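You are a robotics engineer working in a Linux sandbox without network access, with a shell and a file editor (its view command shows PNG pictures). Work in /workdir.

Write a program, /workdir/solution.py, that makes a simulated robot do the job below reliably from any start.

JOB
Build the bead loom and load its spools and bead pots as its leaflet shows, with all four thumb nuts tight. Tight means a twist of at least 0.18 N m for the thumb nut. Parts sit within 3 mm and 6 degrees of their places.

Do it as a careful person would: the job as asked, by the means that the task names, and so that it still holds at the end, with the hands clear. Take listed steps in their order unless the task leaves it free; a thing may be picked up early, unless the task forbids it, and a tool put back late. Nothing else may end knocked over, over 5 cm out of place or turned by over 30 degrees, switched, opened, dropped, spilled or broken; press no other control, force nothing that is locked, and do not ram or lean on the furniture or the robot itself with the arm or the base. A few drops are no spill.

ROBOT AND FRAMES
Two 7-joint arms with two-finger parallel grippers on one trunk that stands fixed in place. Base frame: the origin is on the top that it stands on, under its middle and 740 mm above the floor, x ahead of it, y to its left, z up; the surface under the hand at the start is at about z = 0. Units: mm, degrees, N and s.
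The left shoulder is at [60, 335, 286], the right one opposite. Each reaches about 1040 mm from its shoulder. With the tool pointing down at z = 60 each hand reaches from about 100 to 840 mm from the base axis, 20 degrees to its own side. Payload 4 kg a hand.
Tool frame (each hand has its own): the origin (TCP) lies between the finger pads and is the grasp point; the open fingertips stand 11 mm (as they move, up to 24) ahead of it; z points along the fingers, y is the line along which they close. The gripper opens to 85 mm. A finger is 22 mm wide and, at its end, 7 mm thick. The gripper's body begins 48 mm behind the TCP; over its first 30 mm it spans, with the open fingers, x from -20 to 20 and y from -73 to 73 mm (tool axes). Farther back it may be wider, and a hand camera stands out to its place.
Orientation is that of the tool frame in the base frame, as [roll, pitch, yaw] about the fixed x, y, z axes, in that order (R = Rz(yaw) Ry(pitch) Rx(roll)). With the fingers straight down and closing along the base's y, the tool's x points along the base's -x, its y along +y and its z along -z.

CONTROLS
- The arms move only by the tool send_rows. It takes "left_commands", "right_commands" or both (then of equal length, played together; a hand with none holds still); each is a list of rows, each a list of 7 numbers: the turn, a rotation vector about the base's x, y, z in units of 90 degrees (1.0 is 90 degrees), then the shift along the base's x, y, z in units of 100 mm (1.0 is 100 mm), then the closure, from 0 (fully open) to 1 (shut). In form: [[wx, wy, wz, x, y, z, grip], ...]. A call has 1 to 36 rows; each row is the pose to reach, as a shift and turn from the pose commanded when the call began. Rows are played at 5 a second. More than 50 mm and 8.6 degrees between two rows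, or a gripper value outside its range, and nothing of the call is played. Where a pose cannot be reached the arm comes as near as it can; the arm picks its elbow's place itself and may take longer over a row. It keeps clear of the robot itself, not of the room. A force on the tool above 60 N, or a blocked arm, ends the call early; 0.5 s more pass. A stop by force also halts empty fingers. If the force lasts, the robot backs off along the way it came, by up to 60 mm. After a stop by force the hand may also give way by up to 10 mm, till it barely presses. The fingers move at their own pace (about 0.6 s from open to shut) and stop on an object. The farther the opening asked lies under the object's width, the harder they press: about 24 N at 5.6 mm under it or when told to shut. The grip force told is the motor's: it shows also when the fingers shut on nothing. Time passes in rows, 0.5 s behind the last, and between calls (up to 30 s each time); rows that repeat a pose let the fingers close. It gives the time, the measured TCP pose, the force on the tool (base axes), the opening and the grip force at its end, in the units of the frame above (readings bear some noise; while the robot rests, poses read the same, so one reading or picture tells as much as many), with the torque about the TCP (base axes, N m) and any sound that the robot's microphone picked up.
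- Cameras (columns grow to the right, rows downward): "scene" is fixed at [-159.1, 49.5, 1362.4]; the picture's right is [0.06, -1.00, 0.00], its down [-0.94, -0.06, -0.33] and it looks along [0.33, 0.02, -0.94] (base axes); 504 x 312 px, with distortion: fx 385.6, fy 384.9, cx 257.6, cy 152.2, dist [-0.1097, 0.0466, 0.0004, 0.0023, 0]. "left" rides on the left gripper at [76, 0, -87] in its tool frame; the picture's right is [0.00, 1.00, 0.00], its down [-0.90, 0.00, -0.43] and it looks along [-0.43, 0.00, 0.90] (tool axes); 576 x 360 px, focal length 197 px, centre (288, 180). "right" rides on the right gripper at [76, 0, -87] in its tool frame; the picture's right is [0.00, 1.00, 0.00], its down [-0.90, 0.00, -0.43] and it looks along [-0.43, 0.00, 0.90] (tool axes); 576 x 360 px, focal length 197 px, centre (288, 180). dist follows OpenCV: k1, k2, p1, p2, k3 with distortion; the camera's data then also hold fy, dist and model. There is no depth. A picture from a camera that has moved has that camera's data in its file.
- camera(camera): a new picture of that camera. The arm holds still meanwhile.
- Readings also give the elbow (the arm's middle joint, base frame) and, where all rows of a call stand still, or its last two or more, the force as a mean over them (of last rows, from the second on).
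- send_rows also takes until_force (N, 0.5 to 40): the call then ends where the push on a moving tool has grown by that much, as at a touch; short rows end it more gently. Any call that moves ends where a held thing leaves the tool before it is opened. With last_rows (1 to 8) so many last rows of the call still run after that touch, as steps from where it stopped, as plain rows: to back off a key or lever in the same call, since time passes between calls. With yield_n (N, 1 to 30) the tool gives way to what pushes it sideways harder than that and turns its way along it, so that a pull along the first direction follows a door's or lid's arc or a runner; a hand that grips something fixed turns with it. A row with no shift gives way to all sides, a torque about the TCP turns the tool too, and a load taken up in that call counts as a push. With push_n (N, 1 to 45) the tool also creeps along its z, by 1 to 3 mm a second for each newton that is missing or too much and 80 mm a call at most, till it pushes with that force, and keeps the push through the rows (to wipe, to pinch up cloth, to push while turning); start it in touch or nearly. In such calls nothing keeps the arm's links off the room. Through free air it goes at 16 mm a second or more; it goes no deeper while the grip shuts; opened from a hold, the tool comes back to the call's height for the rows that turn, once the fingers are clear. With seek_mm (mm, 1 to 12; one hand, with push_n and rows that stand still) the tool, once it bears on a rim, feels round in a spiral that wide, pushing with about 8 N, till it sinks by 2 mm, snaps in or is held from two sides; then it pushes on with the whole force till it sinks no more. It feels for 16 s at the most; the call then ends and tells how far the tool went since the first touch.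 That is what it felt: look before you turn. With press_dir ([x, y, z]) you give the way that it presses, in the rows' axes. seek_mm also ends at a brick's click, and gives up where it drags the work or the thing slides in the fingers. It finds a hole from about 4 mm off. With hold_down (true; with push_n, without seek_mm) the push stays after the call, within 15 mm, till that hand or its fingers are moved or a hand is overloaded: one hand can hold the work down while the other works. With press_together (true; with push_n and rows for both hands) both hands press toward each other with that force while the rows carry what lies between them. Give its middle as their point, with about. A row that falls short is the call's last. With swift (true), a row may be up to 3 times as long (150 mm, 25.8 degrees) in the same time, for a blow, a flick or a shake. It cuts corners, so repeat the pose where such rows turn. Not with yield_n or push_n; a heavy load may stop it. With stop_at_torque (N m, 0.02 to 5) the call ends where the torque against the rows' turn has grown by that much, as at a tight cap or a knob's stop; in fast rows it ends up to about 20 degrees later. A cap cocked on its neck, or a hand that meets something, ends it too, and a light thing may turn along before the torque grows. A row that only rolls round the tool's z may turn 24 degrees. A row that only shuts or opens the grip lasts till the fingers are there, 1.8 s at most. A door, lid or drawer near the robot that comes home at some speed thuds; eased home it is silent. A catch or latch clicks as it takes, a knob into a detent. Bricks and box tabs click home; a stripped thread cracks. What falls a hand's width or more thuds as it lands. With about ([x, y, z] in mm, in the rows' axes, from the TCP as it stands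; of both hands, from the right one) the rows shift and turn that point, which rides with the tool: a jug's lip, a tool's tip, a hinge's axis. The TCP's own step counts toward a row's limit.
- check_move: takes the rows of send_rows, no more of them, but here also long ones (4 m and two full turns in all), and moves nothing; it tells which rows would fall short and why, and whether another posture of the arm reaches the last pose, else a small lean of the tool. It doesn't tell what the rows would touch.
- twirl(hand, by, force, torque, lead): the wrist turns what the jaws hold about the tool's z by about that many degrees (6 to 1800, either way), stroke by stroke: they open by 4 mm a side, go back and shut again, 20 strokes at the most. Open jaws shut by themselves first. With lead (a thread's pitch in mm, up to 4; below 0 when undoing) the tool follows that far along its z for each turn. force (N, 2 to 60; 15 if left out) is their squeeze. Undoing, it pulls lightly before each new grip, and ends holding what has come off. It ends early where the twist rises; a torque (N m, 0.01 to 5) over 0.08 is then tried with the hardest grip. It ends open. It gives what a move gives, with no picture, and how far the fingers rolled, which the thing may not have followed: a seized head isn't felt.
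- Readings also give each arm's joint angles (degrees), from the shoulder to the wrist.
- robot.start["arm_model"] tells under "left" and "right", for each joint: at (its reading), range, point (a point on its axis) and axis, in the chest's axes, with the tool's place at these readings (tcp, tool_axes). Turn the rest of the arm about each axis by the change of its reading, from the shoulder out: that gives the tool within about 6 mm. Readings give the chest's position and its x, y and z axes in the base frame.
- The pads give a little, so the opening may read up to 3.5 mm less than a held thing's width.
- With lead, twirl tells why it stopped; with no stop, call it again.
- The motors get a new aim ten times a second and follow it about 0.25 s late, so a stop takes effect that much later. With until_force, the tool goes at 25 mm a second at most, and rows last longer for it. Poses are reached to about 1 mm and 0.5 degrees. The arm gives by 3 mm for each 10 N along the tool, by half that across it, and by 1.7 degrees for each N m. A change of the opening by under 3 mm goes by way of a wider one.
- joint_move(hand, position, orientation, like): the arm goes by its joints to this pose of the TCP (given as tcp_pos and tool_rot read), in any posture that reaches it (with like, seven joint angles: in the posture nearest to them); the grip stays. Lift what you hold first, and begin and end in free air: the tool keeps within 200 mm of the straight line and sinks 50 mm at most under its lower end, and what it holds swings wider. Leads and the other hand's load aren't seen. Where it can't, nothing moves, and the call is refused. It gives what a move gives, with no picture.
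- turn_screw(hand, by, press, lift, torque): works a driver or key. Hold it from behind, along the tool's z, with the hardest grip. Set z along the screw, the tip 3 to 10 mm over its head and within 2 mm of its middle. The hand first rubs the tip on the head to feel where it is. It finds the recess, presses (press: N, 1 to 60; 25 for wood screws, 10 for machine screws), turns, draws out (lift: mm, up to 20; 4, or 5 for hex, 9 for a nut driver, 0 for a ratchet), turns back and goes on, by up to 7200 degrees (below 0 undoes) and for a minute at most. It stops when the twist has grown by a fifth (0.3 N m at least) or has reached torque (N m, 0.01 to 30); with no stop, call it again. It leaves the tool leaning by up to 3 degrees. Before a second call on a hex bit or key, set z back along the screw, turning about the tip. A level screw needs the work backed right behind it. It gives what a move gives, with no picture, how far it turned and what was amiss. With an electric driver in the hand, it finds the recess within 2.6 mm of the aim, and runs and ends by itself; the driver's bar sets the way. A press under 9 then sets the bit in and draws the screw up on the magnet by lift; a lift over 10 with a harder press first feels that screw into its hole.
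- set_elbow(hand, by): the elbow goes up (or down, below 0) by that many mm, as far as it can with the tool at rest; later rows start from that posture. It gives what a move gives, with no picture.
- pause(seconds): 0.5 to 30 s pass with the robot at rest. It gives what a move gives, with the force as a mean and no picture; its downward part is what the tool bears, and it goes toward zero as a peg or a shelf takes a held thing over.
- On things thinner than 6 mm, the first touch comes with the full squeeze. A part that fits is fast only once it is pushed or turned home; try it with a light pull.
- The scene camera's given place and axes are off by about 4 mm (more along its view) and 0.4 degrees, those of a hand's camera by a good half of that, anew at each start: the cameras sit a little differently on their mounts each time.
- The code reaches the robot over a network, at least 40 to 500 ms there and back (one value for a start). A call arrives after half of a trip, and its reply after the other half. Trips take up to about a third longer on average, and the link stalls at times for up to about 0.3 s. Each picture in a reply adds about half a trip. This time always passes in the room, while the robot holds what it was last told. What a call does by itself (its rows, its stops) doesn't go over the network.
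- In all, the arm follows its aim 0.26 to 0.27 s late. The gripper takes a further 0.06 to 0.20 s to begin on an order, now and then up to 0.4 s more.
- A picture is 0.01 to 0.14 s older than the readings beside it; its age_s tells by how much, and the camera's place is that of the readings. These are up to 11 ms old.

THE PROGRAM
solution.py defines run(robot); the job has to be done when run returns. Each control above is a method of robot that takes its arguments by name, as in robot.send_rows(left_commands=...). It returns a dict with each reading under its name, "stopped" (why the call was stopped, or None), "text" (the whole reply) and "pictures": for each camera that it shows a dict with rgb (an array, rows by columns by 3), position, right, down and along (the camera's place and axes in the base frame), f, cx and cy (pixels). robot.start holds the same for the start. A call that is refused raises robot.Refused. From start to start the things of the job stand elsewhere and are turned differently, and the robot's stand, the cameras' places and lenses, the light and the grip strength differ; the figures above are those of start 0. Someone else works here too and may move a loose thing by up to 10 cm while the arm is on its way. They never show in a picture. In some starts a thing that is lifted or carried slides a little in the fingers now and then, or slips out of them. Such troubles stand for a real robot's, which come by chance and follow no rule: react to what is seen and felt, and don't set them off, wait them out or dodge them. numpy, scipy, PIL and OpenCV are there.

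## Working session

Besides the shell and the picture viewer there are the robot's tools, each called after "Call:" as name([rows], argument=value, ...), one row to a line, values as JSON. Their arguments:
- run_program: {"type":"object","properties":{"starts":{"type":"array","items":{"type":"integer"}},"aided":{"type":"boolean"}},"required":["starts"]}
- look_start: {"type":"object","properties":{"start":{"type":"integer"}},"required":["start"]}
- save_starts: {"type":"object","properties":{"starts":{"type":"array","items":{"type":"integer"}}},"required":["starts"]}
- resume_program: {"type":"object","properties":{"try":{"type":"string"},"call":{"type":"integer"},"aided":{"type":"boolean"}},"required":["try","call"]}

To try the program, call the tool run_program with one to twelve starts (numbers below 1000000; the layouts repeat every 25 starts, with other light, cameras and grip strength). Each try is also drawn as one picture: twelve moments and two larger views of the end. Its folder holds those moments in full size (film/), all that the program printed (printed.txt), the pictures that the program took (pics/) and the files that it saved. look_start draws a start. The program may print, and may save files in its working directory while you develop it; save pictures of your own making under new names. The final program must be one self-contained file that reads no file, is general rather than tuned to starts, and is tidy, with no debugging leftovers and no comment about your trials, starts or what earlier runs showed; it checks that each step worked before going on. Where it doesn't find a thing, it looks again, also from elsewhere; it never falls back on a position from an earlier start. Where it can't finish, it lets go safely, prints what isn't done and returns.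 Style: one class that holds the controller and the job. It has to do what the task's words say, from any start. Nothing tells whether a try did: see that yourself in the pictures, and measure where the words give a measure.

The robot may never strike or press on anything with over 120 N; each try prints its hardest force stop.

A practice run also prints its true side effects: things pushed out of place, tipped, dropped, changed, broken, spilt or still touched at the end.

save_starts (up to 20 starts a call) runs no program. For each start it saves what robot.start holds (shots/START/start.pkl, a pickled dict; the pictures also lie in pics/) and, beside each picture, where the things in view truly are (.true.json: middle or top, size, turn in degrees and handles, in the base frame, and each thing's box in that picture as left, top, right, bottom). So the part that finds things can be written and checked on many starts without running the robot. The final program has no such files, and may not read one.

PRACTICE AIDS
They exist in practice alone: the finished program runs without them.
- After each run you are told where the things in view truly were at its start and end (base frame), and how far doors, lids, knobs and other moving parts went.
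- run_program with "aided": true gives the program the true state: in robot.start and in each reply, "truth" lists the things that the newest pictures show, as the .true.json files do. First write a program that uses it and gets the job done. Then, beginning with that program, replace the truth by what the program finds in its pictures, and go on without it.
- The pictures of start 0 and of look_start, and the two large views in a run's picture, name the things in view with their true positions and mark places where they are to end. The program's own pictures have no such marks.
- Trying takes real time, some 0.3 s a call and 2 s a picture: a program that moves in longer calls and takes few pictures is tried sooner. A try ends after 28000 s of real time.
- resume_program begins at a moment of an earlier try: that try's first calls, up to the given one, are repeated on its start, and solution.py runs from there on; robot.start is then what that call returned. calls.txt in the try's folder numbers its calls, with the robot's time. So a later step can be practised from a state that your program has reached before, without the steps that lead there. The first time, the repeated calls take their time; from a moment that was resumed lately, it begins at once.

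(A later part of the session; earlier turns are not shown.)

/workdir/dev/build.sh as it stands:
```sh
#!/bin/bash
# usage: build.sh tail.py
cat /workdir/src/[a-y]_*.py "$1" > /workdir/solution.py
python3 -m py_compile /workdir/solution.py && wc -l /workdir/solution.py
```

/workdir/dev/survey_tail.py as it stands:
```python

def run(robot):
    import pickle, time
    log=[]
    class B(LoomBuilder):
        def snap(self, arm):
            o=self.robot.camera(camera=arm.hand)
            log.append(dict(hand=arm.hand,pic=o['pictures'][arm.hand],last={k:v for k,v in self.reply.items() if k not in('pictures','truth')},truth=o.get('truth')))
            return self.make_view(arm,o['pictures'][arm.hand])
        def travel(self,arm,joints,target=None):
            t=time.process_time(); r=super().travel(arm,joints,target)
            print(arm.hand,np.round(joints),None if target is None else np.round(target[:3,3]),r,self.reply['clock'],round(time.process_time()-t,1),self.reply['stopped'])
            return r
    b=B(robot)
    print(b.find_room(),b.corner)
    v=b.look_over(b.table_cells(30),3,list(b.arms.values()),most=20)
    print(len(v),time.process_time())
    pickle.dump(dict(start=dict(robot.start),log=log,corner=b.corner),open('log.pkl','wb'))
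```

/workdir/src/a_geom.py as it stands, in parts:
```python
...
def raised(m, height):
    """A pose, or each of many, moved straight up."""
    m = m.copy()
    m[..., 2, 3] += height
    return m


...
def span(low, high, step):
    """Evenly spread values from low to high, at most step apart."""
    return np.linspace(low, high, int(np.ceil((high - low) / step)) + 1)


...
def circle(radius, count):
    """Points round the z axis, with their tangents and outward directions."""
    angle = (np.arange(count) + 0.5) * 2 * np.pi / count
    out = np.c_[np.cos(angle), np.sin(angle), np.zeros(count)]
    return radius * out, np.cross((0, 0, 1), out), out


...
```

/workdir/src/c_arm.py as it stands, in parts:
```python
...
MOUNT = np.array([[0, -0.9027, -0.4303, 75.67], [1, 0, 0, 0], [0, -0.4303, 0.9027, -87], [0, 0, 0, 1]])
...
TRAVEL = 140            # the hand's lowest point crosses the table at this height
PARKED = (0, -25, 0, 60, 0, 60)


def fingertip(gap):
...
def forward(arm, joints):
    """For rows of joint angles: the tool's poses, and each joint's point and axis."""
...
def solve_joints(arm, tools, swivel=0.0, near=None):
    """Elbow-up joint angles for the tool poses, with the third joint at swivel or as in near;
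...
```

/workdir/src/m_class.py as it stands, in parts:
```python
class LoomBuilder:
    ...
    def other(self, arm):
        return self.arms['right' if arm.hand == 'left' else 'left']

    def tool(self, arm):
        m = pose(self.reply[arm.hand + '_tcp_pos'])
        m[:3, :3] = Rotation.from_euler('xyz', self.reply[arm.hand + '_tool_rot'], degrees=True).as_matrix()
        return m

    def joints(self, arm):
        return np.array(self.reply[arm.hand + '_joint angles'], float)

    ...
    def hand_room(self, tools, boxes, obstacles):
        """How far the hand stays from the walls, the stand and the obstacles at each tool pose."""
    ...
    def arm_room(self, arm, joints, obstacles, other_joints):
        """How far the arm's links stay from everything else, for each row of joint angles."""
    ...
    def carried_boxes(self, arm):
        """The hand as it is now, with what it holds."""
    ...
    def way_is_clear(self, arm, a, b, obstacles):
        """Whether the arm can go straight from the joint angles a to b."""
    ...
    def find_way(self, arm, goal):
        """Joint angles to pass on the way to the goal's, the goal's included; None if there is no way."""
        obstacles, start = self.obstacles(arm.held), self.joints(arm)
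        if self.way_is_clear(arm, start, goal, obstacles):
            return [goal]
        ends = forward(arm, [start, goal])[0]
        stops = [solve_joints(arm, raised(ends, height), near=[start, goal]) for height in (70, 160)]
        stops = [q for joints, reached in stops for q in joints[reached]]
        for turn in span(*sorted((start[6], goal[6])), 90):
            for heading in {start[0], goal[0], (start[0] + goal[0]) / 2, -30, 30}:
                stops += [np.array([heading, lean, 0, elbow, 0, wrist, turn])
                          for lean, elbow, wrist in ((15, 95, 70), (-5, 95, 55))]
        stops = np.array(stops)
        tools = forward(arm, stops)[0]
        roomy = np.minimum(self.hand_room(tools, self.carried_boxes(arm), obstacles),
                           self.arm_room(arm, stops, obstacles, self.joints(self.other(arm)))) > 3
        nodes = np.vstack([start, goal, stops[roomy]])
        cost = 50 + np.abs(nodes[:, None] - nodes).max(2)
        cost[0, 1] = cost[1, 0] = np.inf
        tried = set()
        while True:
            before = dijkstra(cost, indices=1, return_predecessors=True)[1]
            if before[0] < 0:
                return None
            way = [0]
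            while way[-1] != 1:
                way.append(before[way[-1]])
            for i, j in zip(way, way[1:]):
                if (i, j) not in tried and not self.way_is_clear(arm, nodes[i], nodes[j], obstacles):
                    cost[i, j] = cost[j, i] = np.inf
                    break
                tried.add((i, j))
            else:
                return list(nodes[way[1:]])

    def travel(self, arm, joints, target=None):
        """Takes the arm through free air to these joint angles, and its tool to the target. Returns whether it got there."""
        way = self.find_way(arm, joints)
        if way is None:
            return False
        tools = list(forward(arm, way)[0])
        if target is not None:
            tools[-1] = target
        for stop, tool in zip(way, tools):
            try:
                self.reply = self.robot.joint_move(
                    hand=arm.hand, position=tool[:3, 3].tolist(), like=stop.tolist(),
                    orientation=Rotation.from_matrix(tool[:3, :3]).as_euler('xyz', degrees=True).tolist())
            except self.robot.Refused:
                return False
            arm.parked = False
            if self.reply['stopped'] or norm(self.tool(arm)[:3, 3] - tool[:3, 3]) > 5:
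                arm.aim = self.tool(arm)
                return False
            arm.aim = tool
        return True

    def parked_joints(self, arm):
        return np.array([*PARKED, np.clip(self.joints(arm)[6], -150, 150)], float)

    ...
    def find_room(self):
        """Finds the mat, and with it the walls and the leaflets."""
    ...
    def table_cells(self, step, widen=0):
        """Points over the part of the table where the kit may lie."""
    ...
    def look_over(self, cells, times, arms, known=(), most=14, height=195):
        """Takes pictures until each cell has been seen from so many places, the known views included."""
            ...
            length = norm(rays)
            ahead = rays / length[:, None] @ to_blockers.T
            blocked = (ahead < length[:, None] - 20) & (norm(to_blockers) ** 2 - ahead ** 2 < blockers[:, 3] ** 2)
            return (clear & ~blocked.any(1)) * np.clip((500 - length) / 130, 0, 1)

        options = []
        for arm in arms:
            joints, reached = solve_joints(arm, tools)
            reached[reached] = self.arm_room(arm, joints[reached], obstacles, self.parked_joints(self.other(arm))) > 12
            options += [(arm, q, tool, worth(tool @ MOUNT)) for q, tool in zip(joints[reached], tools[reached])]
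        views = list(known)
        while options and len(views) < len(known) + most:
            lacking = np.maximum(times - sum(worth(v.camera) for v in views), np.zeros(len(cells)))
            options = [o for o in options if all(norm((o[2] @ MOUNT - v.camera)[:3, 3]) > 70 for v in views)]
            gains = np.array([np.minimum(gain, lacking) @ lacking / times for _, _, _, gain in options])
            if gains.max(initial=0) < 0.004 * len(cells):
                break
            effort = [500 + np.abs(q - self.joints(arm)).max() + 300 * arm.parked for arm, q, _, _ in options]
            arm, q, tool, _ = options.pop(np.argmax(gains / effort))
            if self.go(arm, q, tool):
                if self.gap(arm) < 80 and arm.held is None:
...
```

Call:
run_program(starts=[0,1], aided=true)

```text
start 0: the program ran to its end; ended at 142 s after 41 calls; force stops 0; side effects: none; picture: runs/015_start0/film.png
truly, at the start (base frame, mm): loom base middle [359.0, 105.0, 47.0], turned -90.0 degrees; loom cheek middle [268.0, 359.0, 26.0], turned 88.0 degrees; loom cheek middle [201.0, 318.0, 26.0], turned 4.0 degrees; loom cheek middle [93.0, 85.0, 26.0], turned 160.0 degrees; loom cheek middle [205.0, -121.0, 26.0], turned -86.0 degrees; warp roller middle [376.0, 284.0, 12.0], turned -87.0 degrees; comb bar middle [357.0, 365.0, 10.0], turned 62.0 degrees; warp roller middle [329.0, -88.0, 12.0], turned -83.0 degrees; comb bar middle [310.0, -176.0, 10.0], turned -112.0 degrees; blue thread spool middle [495.0, -117.0, 18.0], turned -113.0 degrees; yellow thread spool middle [448.0, 330.0, 18.0], turned 166.0 degrees; red bead pot middle [442.0, -228.0, 16.0], turned -131.0 degrees; white bead pot middle [466.0, 233.0, 16.0], turned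 -120.0 degrees; teal bead pot middle [464.0, 94.0, 16.0], turned 86.0 degrees; thumb nut middle [219.0, -46.0, 12.0], turned 137.0 degrees; thumb nut middle [161.0, -134.0, 8.0], turned -142.0 degrees
truly, at the end (base frame, mm): loom base middle [359.0, 105.0, 47.0], turned -90.0 degrees; loom cheek middle [268.0, 359.0, 26.0], turned 88.0 degrees; loom cheek middle [201.0, 318.0, 26.0], turned 4.0 degrees; loom cheek middle [93.0, 85.0, 26.0], turned 160.0 degrees; loom cheek middle [205.0, -121.0, 26.0], turned -86.0 degrees; warp roller middle [376.0, 284.0, 12.0], turned -87.0 degrees; comb bar middle [357.0, 365.0, 10.0], turned 62.0 degrees; spool pin middle [84.0, 180.0, 31.0], turned -177.0 degrees; warp roller middle [329.0, -88.0, 12.0], turned -83.0 degrees; comb bar middle [310.0, -176.0, 10.0], turned -112.0 degrees; blue thread spool middle [495.0, -117.0, 18.0], turned -113.0 degrees; yellow thread spool middle [448.0, 330.0, 18.0], turned 166.0 degrees; red bead pot middle [442.0, -228.0, 16.0], turned -131.0 degrees; white bead pot middle [466.0, 233.0, 16.0], turned -120.0 degrees; teal bead pot middle [464.0, 94.0, 16.0], turned 86.0 degrees; thumb nut middle [219.0, -46.0, 12.0], turned 137.0 degrees
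27.   0.  99.  22.  34. 135.] [-156.  190.  195.] False 68.3 0.5 None
left [154.   3.   0. 134. -27.  57. -46.] [-156.  357.  195.] False 68.3 0.3 None
left [165.  -2.   0. 132.   0.  50. -75.] [-156.  273.  195.] False 68.3 0.3 None
right [134.  33.   0.  89.  18.  77.  39.] [-156.   24.  195.] False 68.3 0.8 None
left [138.  29.   0.  96.  17.  75.  34.] [-156.   24.  195.] False 68.3 0.8 None
left [ 85.  -2.   0. 132.   0.  50.  95.] [ 79. 107. 195.] False 68.3 0.5 None
left [165.  -2.   0. 132.   0.  50.  15.] [-156.  273.  195.] False 68.3 0.6 None
left [ 125.   17.    0.  109.    0.   54. -125.] [-156.   24.  195.] False 68.3 0.4 None
right [ 14.  22.   0. 101.   0.  57. 166.] [ 469. -226.  195.] True 79.8 0.0 None
right [125.  19.   0. 112.  28.  31. 123.] [-156.  107.  195.] False 79.8 0.4 None
right [ 121.   21.    0.  102.    0.   57. -121.] [-156.   24.  195.] False 79.8 2.9 None
right [135.  20.   0. 111.  19.  68.  35.] [-78. -59. 195.] False 79.8 0.9 None
right [121.  21.   0. 102.   0.  57.  59.] [-156.   24.  195.] False 79.8 0.9 None
right [142.  26.   0. 100.  16.  74.  31.] [-156.  -59.  195.] False 79.8 0.7 None
right [ 66.  42.   0.  72. -23.  78. -59.] [157. 190. 195.] True 99.2 0.0 None
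right [  62.   -4.    0.  134.    0.   50. -152.] [ 157. -142.  195.] True 105.8 0.0 None
right [   0.  -25.    0.   60.    0.   60. -150.] None True 112.4 0.0 None
left [121.  24.   0. 105. -13.  74. -25.] [-156.  107.  195.] False 112.4 0.4 None
left [134.  -6.   0. 136.   0.  51. 136.] [-78. 190. 195.] False 112.4 1.1 None
left [134.   9.   0. 120.   0.  51.  46.] [-156.  107.  195.] False 112.4 0.8 None
left [147.   2.   0. 128.   0.  50. 123.] [-156.  190.  195.] False 112.4 1.1 None
left [ 121.    3.    0.  127.    0.   50. -121.] [-78. 107. 195.] False 112.4 0.4 None
left [147.   2.   0. 128.   0.  50.  33.] [-156.  190.  195.] False 112.4 0.6 None
left [147.   2.   0. 128.   0.  50. -57.] [-156.  190.  195.] False 112.4 0.3 None
right [  65.   48.    0.   60.  -13.   50. -149.] [313. 357. 195.] True 123.2 0.0 None
right [  71.   38.    0.   74.    0.   69. -161.] [235. 190. 195.] True 126.3 0.0 None
right [  24.   25.    0.   95.    0.   59. -114.] [ 469. -142.  195.] True 130.6 0.0 None
right [  49.   50.    0.   55.  -19.   57. -131.] [469. 273. 195.] True 134.5 0.0 None
right [   0.  -25.    0.   60.    0.   60. -131.] None True 141.4 0.0 None
left [125.  17.   0. 109.   0.  54.  55.] [-156.   24.  195.] False 141.4 1.1 None
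17 36.30559281

start 1: the program ran to its end; ended at 151 s after 33 calls; force stops 0; side effects: none; picture: runs/015_start1/film.png
truly, at the start (base frame, mm): loom base middle [359.0, 205.0, 47.0], turned -90.0 degrees; loom cheek middle [212.0, 472.0, 26.0], turned 0.0 degrees; loom cheek middle [73.0, 149.0, 26.0], turned -2.0 degrees; loom cheek middle [186.0, -46.0, 26.0], turned -76.0 degrees; loom cheek middle [263.0, -13.0, 26.0], turned 27.0 degrees; warp roller middle [332.0, 385.0, 12.0], turned -84.0 degrees; comb bar middle [361.0, 468.0, 10.0], turned 38.0 degrees; spool pin middle [264.0, 307.0, 31.0], turned 76.0 degrees; warp roller middle [451.0, -69.0, 12.0], turned -33.0 degrees; comb bar middle [109.0, 23.0, 10.0], turned -25.0 degrees; spool pin middle [473.0, 121.0, 31.0], turned 56.0 degrees; blue thread spool middle [468.0, 24.0, 18.0], turned 75.0 degrees; yellow thread spool middle [467.0, 164.0, 18.0], turned -171.0 degrees; red bead pot middle [356.0, -53.0, 16.0], turned -178.0 degrees; white bead pot middle [473.0, 462.0, 16.0], turned -42.0 degrees; teal bead pot middle [485.0, 223.0, 16.0], turned 9.0 degrees
truly, at the end (base frame, mm): loom base middle [359.0, 205.0, 47.0], turned -90.0 degrees; loom cheek middle [212.0, 472.0, 26.0], turned 0.0 degrees; loom cheek middle [73.0, 149.0, 26.0], turned -2.0 degrees; loom cheek middle [186.0, -46.0, 26.0], turned -76.0 degrees; loom cheek middle [263.0, -13.0, 26.0], turned 27.0 degrees; warp roller middle [332.0, 385.0, 12.0], turned -84.0 degrees; comb bar middle [361.0, 468.0, 10.0], turned 38.0 degrees; spool pin middle [264.0, 307.0, 31.0], turned 76.0 degrees; warp roller middle [451.0, -69.0, 12.0], turned -33.0 degrees; comb bar middle [109.0, 23.0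, 10.0], turned -25.0 degrees; spool pin middle [473.0, 121.0, 31.0], turned 56.0 degrees; blue thread spool middle [468.0, 24.0, 18.0], turned 75.0 degrees; yellow thread spool middle [467.0, 164.0, 18.0], turned -171.0 degrees; red bead pot middle [356.0, -53.0, 16.0], turned -178.0 degrees; white bead pot middle [473.0, 462.0, 16.0], turned -42.0 degrees; teal bead pot middle [485.0, 223.0, 16.0], turned 9.0 degrees
9.] [229.  43. 195.] False 150.4 2.0 None
left [27. 26.  0. 95.  0. 59. 63.] [463. 126. 195.] False 150.4 0.8 None
left [59. 32.  0. 91. 13. 80. 26.] [307.  43. 195.] False 150.4 0.6 None
left [  5.  20.   0. 104.   0.  56.  85.] [463. 292. 195.] False 150.4 0.5 None
left [ 20.  13.   0. 114.   0.  53.  70.] [385. 209. 195.] False 150.4 0.6 None
left [  16.   22.    0.  101.    0.   57. -107.] [463. 209. 195.] False 150.4 1.1 None
left [23. 34.  0. 80.  0. 66. 67.] [542. 126. 195.] False 150.4 0.6 None
left [ 32.  18.   0. 108.   0.  55.  58.] [385. 126. 195.] False 150.4 0.8 None
left [ 35.  -5.   0. 134.   0.  50.  55.] [229. 209. 195.] False 150.4 0.7 None
left [-13.  24.   0. 105. -28.  61. -61.] [463. 292. 195.] False 150.4 0.9 None
left [  14.   31.    0.   86.    0.   63. -104.] [542. 209. 195.] False 150.4 1.0 None
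left [  0. -25.   0.  60.   0.  60.  48.] None False 150.4 0.2 None
left [  0. -25.   0.  60.   0.  60.  48.] None False 150.4 0.2 None
left [  0. -25.   0.  60.   0.  60.  48.] None False 150.4 0.2 None
left [  0. -25.   0.  60.   0.  60.  48.] None False 150.4 0.2 None
left [  0. -25.   0.  60.   0.  60.  48.] None False 150.4 0.2 None
left [  0. -25.   0.  60.   0.  60.  48.] None False 150.4 0.2 None
left [  0. -25.   0.  60.   0.  60.  48.] None False 150.4 0.2 None
left [-16.  15.   0. 118. -29.  57. -56.] [385. 292. 195.] False 150.4 0.9 None
left [-11.  32.   0.  90. -27.  66. -66.] [542. 292. 195.] False 150.4 0.9 None
left [  0. -25.   0.  60.   0.  60.  48.] None False 150.4 0.2 None
left [-5. 38.  0. 80.  2. 88.  4.] [463. 375. 195.] False 150.4 0.5 None
left [ 23.  -4.   0. 141. -38.  39. -84.] [229. 126. 195.] False 150.4 1.4 None
left [  0. -25.   0.  60.   0.  60.  48.] None False 150.4 0.2 None
left [  0. -25.   0.  60.   0.  60.  48.] None False 150.4 0.2 None
left [  32.   18.    0.  108.    0.   55. -122.] [385. 126. 195.] False 150.4 1.6 None
left [  0. -25.   0.  60.   0.  60.  48.] None False 150.4 0.2 None
left [  0. -25.   0.  60.   0.  60.  48.] None False 150.4 0.2 None
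left [ 12. -10.   0. 138.   0.  51.  78.] [229. 292. 195.] False 150.4 0.5 None
left [  0. -25.   0.  60.   0.  60.  48.] None False 150.4 0.2 None
left [  0. -25.   0.  60.   0.  60.  48.] None False 150.4 0.2 None
left [-21.   7.   0. 130. -28.  56. -50.] [307. 292. 195.] False 150.4 0.9 None
left [  0. -25.   0.  60.   0.  60.  48.] None False 150.4 0.2 None
left [  0. -25.   0.  60.   0.  60.  48.] None False 150.4 0.2 None
14 209.131859581
```

```bash
cd /workdir; head -60 runs/015_start1/printed.txt; echo; head -50 runs/015_start0/printed.txt; cat runs/015_start1/calls.txt | cut -c1-200 | tail -40
```

```text
True [508. 510.]
left [   0.  -25.    0.   60.    0.   60. -150.] None True 3.6 0.0 None
right [ 54.  39.   0.  71.  -0.  70. 126.] [385. 126. 195.] True 5.5 0.0 None
right [ 70.  30.   0.  88.  -0.  62. 110.] [229. 126. 195.] True 7.8 0.0 None
right [ 59.  50.   0.  50.  -0.  80. 121.] [385. 209. 195.] True 10.9 0.0 None
right [ 76.  18.   0. 108.  -0.  55. 104.] [151.  43. 195.] True 14.9 0.0 None
right [ 60.  12.   0. 116.  -0.  52.  30.] [229. -40. 195.] True 20.1 0.0 None
right [ 64.  63.   0.  26. -23. 101. -66.] [229. 292. 195.] True 26.4 0.0 None
right [ 53.  59.   0.  32.  -0.  90. -53.] [463. 209. 195.] True 29.7 0.0 None
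right [  75.   60.    0.   33.   -7.   62. -164.] [229. 459. 195.] True 37.5 0.0 None
right [121.  37.   0.  81.  22.  77.  51.] [-84. 126. 195.] False 37.5 1.8 None
right [126.  29.   0.  96.  21.  72.  44.] [-84.  43. 195.] False 37.5 1.9 None
right [ 63.  13.   0. 121. -26.  60. -48.] [ 73. -40. 195.] True 48.6 0.0 None
right [123.  53.   0.  48.  21.  93.  55.] [-162.  209.  195.] False 48.6 0.9 None
right [128.  43.   0.  70.  20.  84.  47.] [-162.  126.  195.] False 48.6 1.1 None
right [  0. -25.   0.  60.   0.  60. -48.] None True 57.0 0.0 None
left [-171.    8.    0.  128.   -4.   69.   -7.] [-84. 375. 195.] False 57.0 0.2 None
left [172.   8.   0. 128.   4.  69.   6.] [-84. 292. 195.] False 57.0 0.6 None
left [-16. -10.   0. 138.   0.  51. -74.] [229. 375. 195.] True 64.6 0.0 None
left [143.  16.   0. 118.  16.  68.  28.] [-84. 126. 195.] False 64.6 0.8 None
left [156.  11.   0. 124.  11.  68.  18.] [-84. 209. 195.] False 64.6 0.7 None
left [125.   1.   0. 129.   0.  50.  55.] [-84. 126. 195.] False 64.6 1.0 None
left [139.  -8.   0. 137.   0.  51.  41.] [-84. 209. 195.] False 64.6 0.8 None
left [165. -14.   0. 141.   0.  53.  15.] [-84. 292. 195.] True 77.3 0.0 None
left [61. 33.  0. 82.  0. 65. 29.] [ 307. -124.  195.] False 77.3 0.3 None
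left [56. 25.  0. 96.  0. 59. 34.] [307. -40. 195.] False 77.3 0.3 None
left [ 67.  51.   0.  52.  10. 100.  23.] [ 307. -124.  195.] False 77.3 0.2 None
left [ 48.  46.   0.  58.   0.  76. -48.] [ 463. -124.  195.] False 77.3 0.1 None
left [54. 39.  0. 72.  0. 70. 36.] [ 385. -124.  195.] False 77.3 0.2 None
left [ 61.  58.   0.  38.  12. 106.  30.] [ 385. -124.  195.] False 77.3 0.2 None
left [ 48.  46.   0.  58.   0.  76. 132.] [ 463. -124.  195.] False 77.3 0.2 None
left [ 35.  31.   0.  86.   0.  63. -35.] [463.  43. 195.] False 77.3 0.1 None
left [42. 37.  0. 74.  0. 68. 48.] [463. -40. 195.] False 77.3 0.1 None
left [69. 29.  0. 89.  0. 62. 21.] [ 229. -124.  195.] False 77.3 0.5 None
left [ 53.  58.   0.  33.   0.  89. -53.] [ 463. -207.  195.] False 77.3 0.1 None
left [37. 46.  0. 58.  0. 76. 53.] [542. -40. 195.] False 77.3 0.1 None
left [48. 46.  0. 58.  0. 76. 42.] [ 463. -124.  195.] False 77.3 0.1 None
left [  36.   22.    0.  107.  -32.   40. -103.] [385. -40. 195.] False 77.3 0.1 None
left [49. 30.  0. 87.  0. 63. 41.] [385. -40. 195.] False 77.3 0.1 None
left [43. 56.  0. 38.  0. 87. 47.] [ 542. -124.  195.] False 77.3 0.1 None
left [  31.   30.    0.   94.  -30.   47. -102.] [463. -40. 195.] False 77.3 0.1 None
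left [  44.   16.    0.  117.  -33.   33. -108.] [307. -40. 195.] False 77.3 0.3 None
left [ 42.  37.   0.  74.   0.  68. -42.] [463. -40. 195.] False 77.3 0.1 None
left [ 25.  60.   0.  35. -11. 108. -26.] [542.  43. 195.] False 77.3 0.1 None
left [ 31.  39.   0.  71.   0.  70. 149.] [542.  43. 195.] False 77.3 0.1 None
left [33. 58.  0. 33.  0. 89. 57.] [620. -40. 195.] False 77.3 0.1 None
left [  26.   38.    0.   79.  -28.   55. -102.] [542. -40. 195.] False 77.3 0.1 None
left [70. 42.  0. 71. 27. 61. 98.] [ 385. -207.  195.] False 77.3 0.4 None
left [ 37.  46.   0.  58.   0.  76. 143.] [542. -40. 195.] False 77.3 0.1 None
left [ 42.  37.   0.  74.   0.  68. 138.] [463. -40. 195.] False 77.3 0.2 None
left [ 65.  20.   0. 104.   0.  56.  25.] [229. -40. 195.] False 77.3 0.4 None
left [67. 33.  0. 89. 30. 52. 96.] [ 385. -124.  195.] False 77.3 0.3 None
left [  48.   46.    0.   58.    0.   76. -138.] [ 463. -124.  195.] False 77.3 0.2 None
left [  43.   56.    0.   38.    0.   87. -133.] [ 542. -124.  195.] False 77.3 0.2 None
left [ 43.  56.   0.  38.   0.  87. -43.] [ 542. -124.  195.] False 77.3 0.1 None
left [ 43.  56.   0.  38.   0.  87. 137.] [ 542. -124.  195.] False 77.3 0.2 None
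left [74. 47.  0. 61.  7. 96. 16.] [ 229. -124.  195.] False 77.3 0.5 None
left [ 46.  22.   0. 108.  31.  36. 111.] [463.  43. 195.] False 77.3 0.2 None
left [65. 43.  0. 63.  0. 74. 25.] [ 307. -207.  195.] False 77.3 0.3 None
left [  61.   33.    0.   82.    0.   65. -151.] [ 307. -124.  195.] False 77.3 0.6 None

True [514. 408.]
right [  0. -25.   0.  60.   0.  60. 140.] None True 4.1 0.0 None
left [ 34.  19.   0. 105.   0.  55. 146.] [391. 107. 195.] True 6.7 0.0 None
left [ 52.   6.   0. 124.   0.  50. 128.] [235. 107. 195.] True 9.7 0.0 None
left [ 72.  10.   0. 118.   0.  52. 108.] [157.  24. 195.] True 12.8 0.0 None
left [70. 32.  0. 84.  0. 64. 20.] [ 235. -142.  195.] True 19.1 0.0 None
left [ 63.  21.   0. 109.  11.  73.  21.] [235. 107. 195.] True 22.3 0.0 None
left [ 28.  27.   0.  92.   0.  60. -28.] [469. 107. 195.] True 26.8 0.0 None
left [62. 36.  0. 77.  0. 67. 28.] [ 313. -142.  195.] True 31.7 0.0 None
left [  12.    2.    0.  127.    0.   50. -102.] [313. 273. 195.] True 40.4 0.0 None
left [143.   3.   0. 134.  16.  64.  27.] [  0. 190. 195.] False 40.4 0.9 None
left [140.  16.   0. 117.  17.  68.  31.] [-78. 107. 195.] False 40.4 0.9 None
left [168.   8.   0. 128.   5.  68.   9.] [-78. 273. 195.] False 40.4 0.2 None
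left [152.  11.   0. 124.  12.  68.  21.] [-78. 190. 195.] False 40.4 0.5 None
left [131.  23.   0. 106.  20.  69.  39.] [-78.  24. 195.] False 40.4 1.2 None
left [121.   3.   0. 127.   0.  50.  59.] [-78. 107. 195.] False 40.4 1.7 None
left [ 69.  24.   0. 105. -26.  64. -55.] [ 79. -59. 195.] True 50.4 0.0 None
left [171.  17.   0. 116.   4.  72.   7.] [-156.  273.  195.] False 50.4 0.6 None
left [134.  -6.   0. 136.   0.  51.  46.] [-78. 190. 195.] False 50.4 0.6 None
left [158.  19.   0. 112.  10.  72.  17.] [-156.  190.  195.] False 50.4 0.5 None
left [157. -14.   0. 141.   0.  53.  23.] [-78. 273. 195.] False 50.4 0.4 None
left [165.  -2.   0. 132.   0.  50. 105.] [-156.  273.  195.] False 50.4 1.4 None
left [139.   9.   0. 127. -21.  63. -36.] [-156.  273.  195.] False 50.4 0.4 None
left [147.  23.   0. 105.  14.  73.  26.] [-156.  107.  195.] False 50.4 0.5 None
left [128.  16.   0. 117. -16.  68. -29.] [-156.  190.  195.] False 50.4 0.5 None
left [ 134.    9.    0.  120.    0.   51. -134.] [-156.  107.  195.] False 50.4 0.5 None
left [134.  -6.   0. 136.   0.  51. -44.] [-78. 190. 195.] False 50.4 0.3 None
left [ 134.   -6.    0.  136.    0.   51. -134.] [-78. 190. 195.] False 50.4 0.3 None
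left [ 147.    2.    0.  128.    0.   50. -147.] [-156.  190.  195.] False 50.4 0.7 None
left [ 165.   -2.    0.  132.    0.   50. -165.] [-156.  273.  195.] False 50.4 0.8 None
left [  17.   -8.    0.  137.    0.   51. -107.] [235. 273. 195.] True 62.7 0.0 None
left [   0.  -25.    0.   60.    0.   60. -107.] None True 68.3 0.0 None
right [121.  35.   0.  85.  22.  75.  50.] [-78. 107. 195.] False 68.3 0.5 None
right [120.  65.   0.  22.  22. 104.  64.] [-156.  273.  195.] False 68.3 0.4 None
right [124.  50.   0.  55.  21.  89.  54.] [-156.  190.  195.] False 68.3 0.5 None
right [127.  27.   0.  99.  21.  71.  43.] [-78.  24. 195.] False 68.3 1.0 None
right [128.  40.   0.  74.  20.  82.  46.] [-156.  107.  195.] False 68.3 0.9 None
right [119.  27.   0.  99.  22.  34. 135.] [-156.  190.  195.] False 68.3 0.5 None
left [154.   3.   0. 134. -27.  57. -46.] [-156.  357.  195.] False 68.3 0.3 None
left [165.  -2.   0. 132.   0.  50. -75.] [-156.  273.  195.] False 68.3 0.3 None
right [134.  33.   0.  89.  18.  77.  39.] [-156.   24.  195.] False 68.3 0.8 None
left [138.  29.   0.  96.  17.  75.  34.] [-156.   24.  195.] False 68.3 0.8 None
left [ 85.  -2.   0. 132.   0.  50.  95.] [ 79. 107. 195.] False 68.3 0.5 None
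left [165.  -2.   0. 132.   0.  50.  15.] [-156.  273.  195.] False 68.3 0.6 None
left [ 125.   17.    0.  109.    0.   54. -125.] [-156.   24.  195.] False 68.3 0.4 None
right [ 14.  22.   0. 101.   0.  57. 166.] [ 469. -226.  195.] True 79.8 0.0 None
right [125.  19.   0. 112.  28.  31. 123.] [-156.  107.  195.] False 79.8 0.4 None
right [ 121.   21.    0.  102.    0.   57. -121.] [-156.   24.  195.] False 79.8 2.9 None
right [135.  20.   0. 111.  19.  68.  35.] [-78. -59. 195.] False 79.8 0.9 None
right [121.  21.   0. 102.   0.  57.  59.] [-156.   24.  195.] False 79.8 0.9 None
1 3.6 s joint_move
2 5.5 s joint_move
3 5.8 s camera
4 7.8 s joint_move
5 8.1 s camera
6 10.9 s joint_move
7 11.2 s camera
8 14.9 s joint_move
9 15.2 s camera
10 20.1 s joint_move
11 20.3 s camera
12 26.4 s joint_move
13 26.6 s camera
14 29.7 s joint_move
15 30.0 s camera
16 37.5 s joint_move
17 37.8 s camera
18 48.6 s joint_move
19 48.8 s camera
20 54.4 s joint_move
21 57.0 s joint_move
22 64.6 s joint_move
23 64.9 s camera
24 77.3 s joint_move
25 77.5 s camera
26 93.1 s joint_move
27 93.4 s camera
28 125.2 s joint_move
29 125.5 s camera
30 150.4 s joint_move
31 150.7 s camera
```

```bash
cd /workdir && cat > dev/allparts.py <<'EOF'
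import json,numpy as np,cv2
im=np.full((1300,1000,3),255,'u1')
def px(x,y): return (int((900-y)*0.75),int((650-x)*0.75*1.0))
im=np.full((620,1000,3),255,'u1')
for s in range(25):
    seen=[]
    for c in ('scene','left','right'):
        for t in json.load(open(f'/workdir/shots/{s}/pics/000_{c}.true.json'))['things']:
            if not any(t['name']==u['name'] and t['centre']==u['centre'] for u in seen): seen.append(t)
    for t in seen:
        x,y,z=t['centre']
        col=(0,0,255) if t['name']=='loom base' else (200,0,0)
        cv2.circle(im,px(x,y),3,col,-1)
        if x<110: print(s,t['name'],t['centre'],t['yaw'],t['tilt'])
for p,r in (((60,335),52),((60,-335),52),((0,0),52)): cv2.circle(im,px(*p),int(r*.75),(0,0,0),1)
cv2.imwrite('v/a.png',im)
EOF
python3 dev/allparts.py; python3 -c "
import pickle
d=pickle.load(open('shots/0/start.pkl','rb')); print(d['arm_model']['left']['range'])"
```

```text
0 loom cheek [93.0, 85.0, 26.0] 160.0 0
1 loom cheek [73.0, 149.0, 26.0] -2.0 0
1 comb bar [109.0, 23.0, 10.0] -25.0 0
3 loom cheek [100.0, 162.0, 26.0] -92.0 0
3 loom cheek [64.0, 75.0, 26.0] 177.0 0
4 loom cheek [83.0, 233.0, 26.0] -85.0 0
7 loom cheek [-13.0, 573.0, 26.0] 96.0 0
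7 warp roller [65.0, 169.0, 12.0] -109.0 0
8 loom cheek [48.0, 221.0, 26.0] -31.0 0
8 loom cheek [10.0, -141.0, 26.0] 156.0 0
8 spool pin [91.0, 117.0, 31.0] -28.0 0
9 loom cheek [28.0, 551.0, 26.0] 109.0 0
10 loom cheek [-32.0, 150.0, 26.0] 137.0 0
10 loom cheek [105.0, 29.0, 26.0] -80.0 0
10 loom cheek [72.0, -170.0, 26.0] 113.0 0
12 comb bar [59.0, 109.0, 10.0] -161.0 0
14 loom cheek [85.0, -63.0, 26.0] -130.0 0
15 loom cheek [20.0, 156.0, 26.0] -116.0 0
17 loom cheek [107.0, -52.0, 26.0] -93.0 0
18 loom cheek [78.0, 595.0, 26.0] 18.0 0
19 spool pin [104.0, 556.0, 31.0] 29.0 0
19 spool pin [47.0, 186.0, 31.0] 117.0 0
20 loom cheek [42.0, 657.0, 26.0] -168.0 0
20 loom cheek [57.0, 189.0, 26.0] -159.0 0
21 loom cheek [77.0, -120.0, 26.0] -40.0 0
21 loom cheek [100.0, -25.0, 26.0] -84.0 0
22 warp roller [55.0, 484.0, 12.0] -7.0 0
22 thumb nut [75.0, 160.0, 8.0] -65.0 0
23 spool pin [74.0, 190.0, 31.0] -43.0 0
23 spool pin [95.0, 12.0, 31.0] 16.0 0
[[-175.0, 175.0], [-126.0, 126.0], [-175.0, 175.0], [2.0, 145.0], [-175.0, 175.0], [-117.0, 117.0], [-175.0, 175.0]]
```

View /workdir/v/a.png

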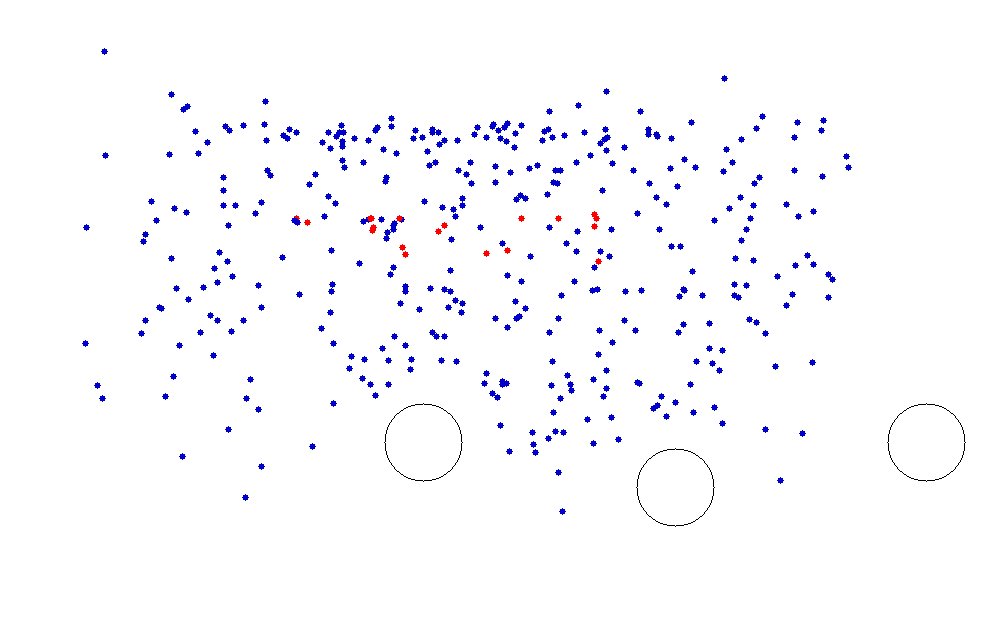

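```bash
cd /workdir && ls -la --time-style=full-iso runs/015_start0 runs/015_start1 | cut -c30-; ls -la --time-style=full-iso runs/015_start0/pics | sed -n '4,6p;$p' | cut -c30-
```

```text
 4096 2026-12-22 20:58:26.981259833 +0000 .
 4096 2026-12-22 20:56:38.833255880 +0000 ..
  795 1970-01-01 00:00:00.000000000 +0000 calls.txt
 4096 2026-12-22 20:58:26.973259832 +0000 film
67881 1970-01-01 00:00:00.000000000 +0000 film.png
72448 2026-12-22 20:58:20.781259606 +0000 log.pkl
 4096 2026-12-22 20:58:16.654584848 +0000 pics
 5418 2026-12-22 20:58:20.773259606 +0000 printed.txt
36238 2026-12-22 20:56:38.840127858 +0000 solution.py



 4096 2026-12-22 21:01:16.841266041 +0000 .
 4096 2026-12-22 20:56:38.833255880 +0000 ..
  585 1970-01-01 00:00:00.000000000 +0000 calls.txt
 4096 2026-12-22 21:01:16.829266040 +0000 film
79058 1970-01-01 00:00:00.000000000 +0000 film.png
93122 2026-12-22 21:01:11.443337809 +0000 log.pkl
 4096 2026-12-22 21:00:42.198973123 +0000 pics
35725 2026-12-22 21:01:11.437265843 +0000 printed.txt
36238 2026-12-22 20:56:38.763892262 +0000 solution.py
92 1970-01-01 00:00:00.000000000 +0000 000_left.json
98 1970-01-01 00:00:00.000000000 +0000 000_left.png
92 1970-01-01 00:00:00.000000000 +0000 000_right.json
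96 1970-01-01 00:00:00.000000000 +0000 055_right.png
```

View /workdir/runs/015_start0/film.png

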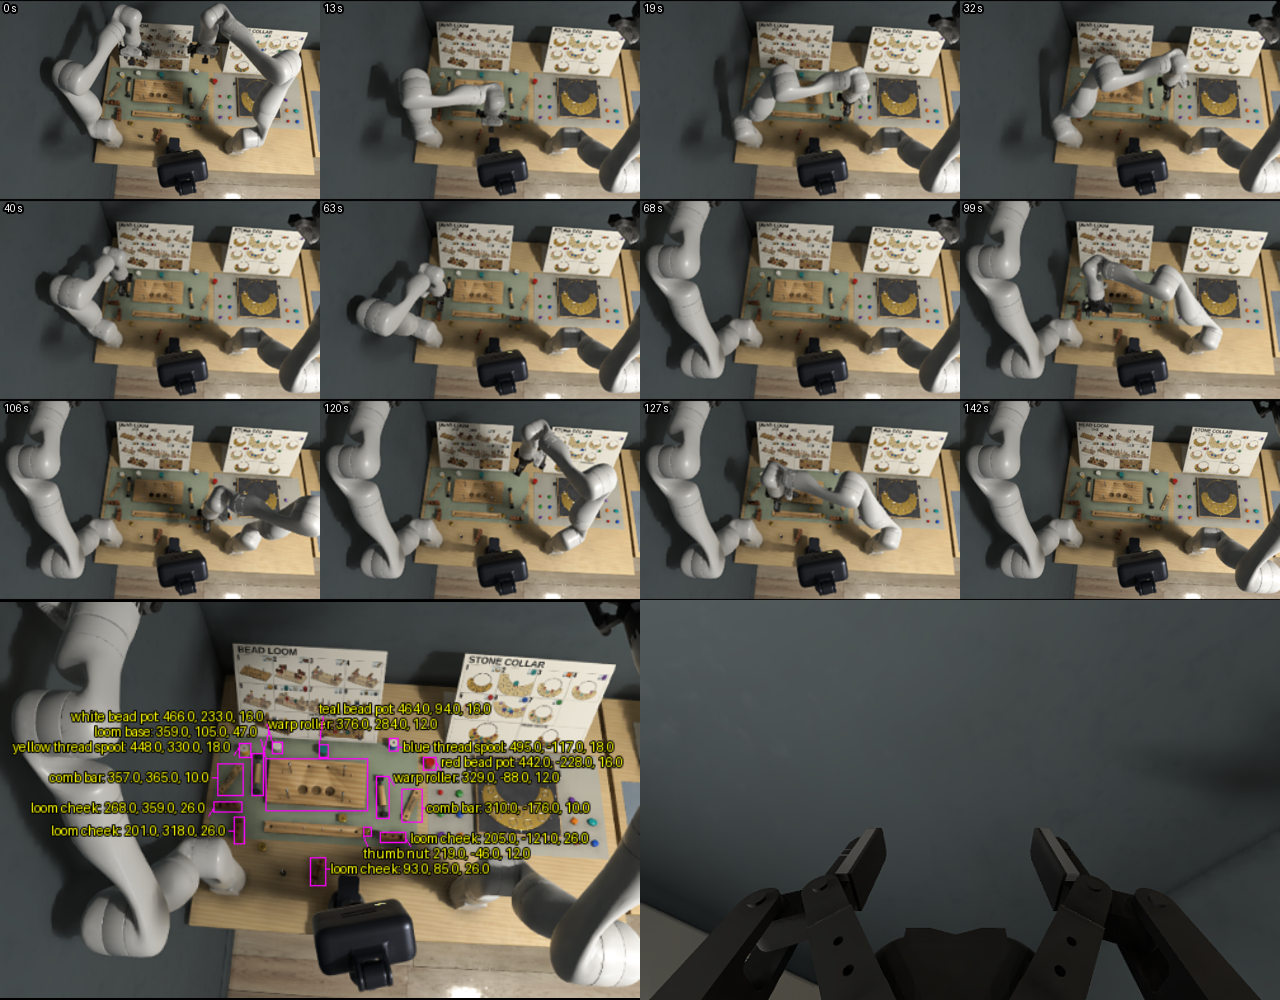

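```bash
cd /workdir && python3 - <<'EOF'
import re
p='src/m_class.py'; s=open(p).read()
a=s.index("        ends = forward(arm, [start, goal])[0]"); b=s.index("    def travel(")
new='''        ends = forward(arm, [start, goal])[0]
        stops = [solve_joints(arm, raised(ends, height), near=[start, goal]) for height in (70, 160)]
        stops = [q for joints, reached in stops for q in joints[reached]]
        turn = (start[6] + goal[6]) / 2
        headings = [(heading, turn) for heading in span(*sorted((start[0], goal[0])), 50)]
        for heading, turn in {*headings, (start[0], start[6]), (goal[0], goal[6]), (0, turn), (45, turn), (-45, turn)}:
            stops += [np.array([heading, lean, 0, elbow, 0, wrist, turn]) for lean, elbow, wrist in HIGH_POSTURES]
        stops = np.array(stops)
        tools = forward(arm, stops)[0]
        roomy = np.minimum(self.hand_room(tools, self.carried_boxes(arm), obstacles),
                           self.arm_room(arm, stops, obstacles, self.joints(self.other(arm)))) > 3
        nodes = np.vstack([start, goal, stops[roomy]])
        cost = 50 + np.abs(nodes[:, None] - nodes).max(2)
        cost[0, 1] = cost[1, 0] = np.inf
        cost[np.abs(nodes[:, None, 0] - nodes[:, 0]) > 110] = np.inf
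        tried = set()
        for _ in range(80):
            before = dijkstra(cost, indices=1, return_predecessors=True)[1]
            if before[0] < 0:
                break
            way = [0]
            while way[-1] != 1:
                way.append(before[way[-1]])
            for i, j in zip(way, way[1:]):
                if (i, j) not in tried and not self.way_is_clear(arm, nodes[i], nodes[j], obstacles):
                    cost[i, j] = cost[j, i] = np.inf
                    break
                tried.add((i, j))
            else:
                return list(nodes[way[1:]])
        return None

'''
s=s[:a]+new+s[b:]
s=s.replace("""            reached[reached] = self.arm_room(arm, joints[reached], obstacles, self.parked_joints(self.other(arm))) > 12
""","""            reached &= np.abs(joints[:, 0]) < 110
            reached[reached] = self.arm_room(arm, joints[reached], obstacles, self.parked_joints(self.other(arm))) > 12
""")
s=s.replace("""        while options and len(views) < len(known) + most:
""","""        for _ in range(most):
""")
open(p,'w').write(s)
p='src/c_arm.py'; s=open(p).read()
s=s.replace("PARKED = (0, -25, 0, 60, 0, 60)\n","PARKED = (0, -25, 0, 60, 0, 60)\nHIGH_POSTURES = [(15, 95, 70), (-5, 95, 55), (-20, 120, 80)]     # shoulder, elbow and wrist, for getting round things\n")
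open(p,'w').write(s)
EOF
cat > dev/fake.py <<'EOF'
"""kinematic stand-in for the robot: joint_move / send_rows only"""
import pickle,glob,time,json
exec(''.join(open(f).read() for f in sorted(glob.glob('/workdir/src/[a-y]_*.py'))))
np.set_printoptions(precision=1,suppress=True,linewidth=170)
class Fake:
    class Refused(Exception): pass
    def __init__(s,start): s.start=start; s.st={k:v for k,v in start.items() if k!='pictures'}; s.st['stopped']=None; s.n=0; s.t=0
    def joint_move(s,hand,position,orientation,like):
        s.st=dict(s.st); s.t+=2.5+np.abs(np.array(like)-s.st[hand+'_joint angles']).max()/40
        s.st[hand+'_tcp_pos']=position; s.st[hand+'_tool_rot']=orientation; s.st[hand+'_joint angles']=like; s.n+=1; return s.st
EOF
cat > dev/t_survey.py <<'EOF'
exec(open('/workdir/dev/fake.py').read())
import sys
for s in map(int,sys.argv[1:]):
    d=pickle.load(open(f'/workdir/shots/{s}/start.pkl','rb')); r=Fake(d); out=[]
    class B(LoomBuilder):
        def snap(self,arm): return SimpleNamespace(camera=self.tool(arm)@MOUNT)
        def travel(self,arm,joints,target=None):
            t=time.process_time(); n=r.n; ok=super().travel(arm,joints,target)
            out.append(f"{arm.hand[0]}{'P' if target is None else np.round(target[:2,3]).astype(int)}{'' if ok else 'FAIL'}{'x%d'%(r.n-n) if r.n-n>1 else ''}")
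            return ok
    b=B(r); t=time.time(); b.find_room(); v=b.look_over(b.table_cells(30),3,list(b.arms.values()),most=20)
    print(s,b.corner,len(v),'moves',r.n,'sim',round(r.t),'cpu',round(time.time()-t,1),' '.join(out))
EOF
python3 dev/t_survey.py 0 1 7 9 10 20
```

```text
0 [514. 408.] 17 moves 18 sim 70 cpu 2.0 rP l[391 107] l[235 107] l[157  24] l[ 235 -142] l[235 107] l[469 107] l[ 313 -142] l[313 273] l[ 79 -59] l[157 190] l[469 -59] l[235 273] l[ 79 107]FAIL l[ 157 -142] l[469 190] l[235 190] l[ 391 -142] l[157 273]
1 [508. 510.] 18 moves 22 sim 93 cpu 2.0 lP r[385 126] r[229 126] r[385 209] r[151  43] r[229 -40] r[229 292] r[463 209] r[229 459] r[ 73 -40] r[463  43] rP l[229 375] l[-84 126]x2 l[ 229 -124]x2 l[307 375] l[229 209] l[542 126] l[385 375] l[  73 -124]
7 [460. 660.] 16 moves 22 sim 89 cpu 1.5 lP r[259 276] r[337 276] r[181 110] r[259 442] r[259 193] rPx2 l[181 525]x2 l[ 25 525] l[259 110]x2 l[259 525] l[103 442] l[181 110] l[415 442] l[181  26] l[103 193] l[259  26] l[181 609]x2
9 [508. 710.] 15 moves 17 sim 72 cpu 1.4 rP l[385 409] l[229 409] l[229 160] l[229 575] l[229 492] l[229 160] l[ 73 492] l[307  76]x2 l[463 492] l[ 73 575] l[385 575] l[307 160] l[542 326] l[ 73 160] l[463 575]
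10 [458. 412.] 17 moves 24 sim 103 cpu 1.7 lPx2 r[335 111] r[179  28] r[335  28] r[101 -55] r[257 277] r[ 257 -222] r[179 194] r[ 179 -138] r[179 111] r[335 277] rPx2 l[101 194]x2 l[ 257 -138] l[101 111]x2 l[  23 -138]x2 l[492  28] l[335 361] l[179 194]
20 [508. 706.] 15 moves 18 sim 73 cpu 1.6 rP l[385 405] l[229 405] l[229 156] l[229 571] l[229 488] l[229 156] l[ 73 571] l[307  72]x2 l[463 488] l[ -6 571] l[385 655]x2 l[307 156] l[ 73 156] l[463  72] l[542 655]
```

```bash
cd /workdir && sed -i 's/most=20/most=22/; s/            print(arm.hand,np.round(joints)/            if not r: print(arm.hand,np.round(joints)/' dev/survey_tail.py && dev/build.sh dev/survey_tail.py
```

```text
732 /workdir/solution.py
```

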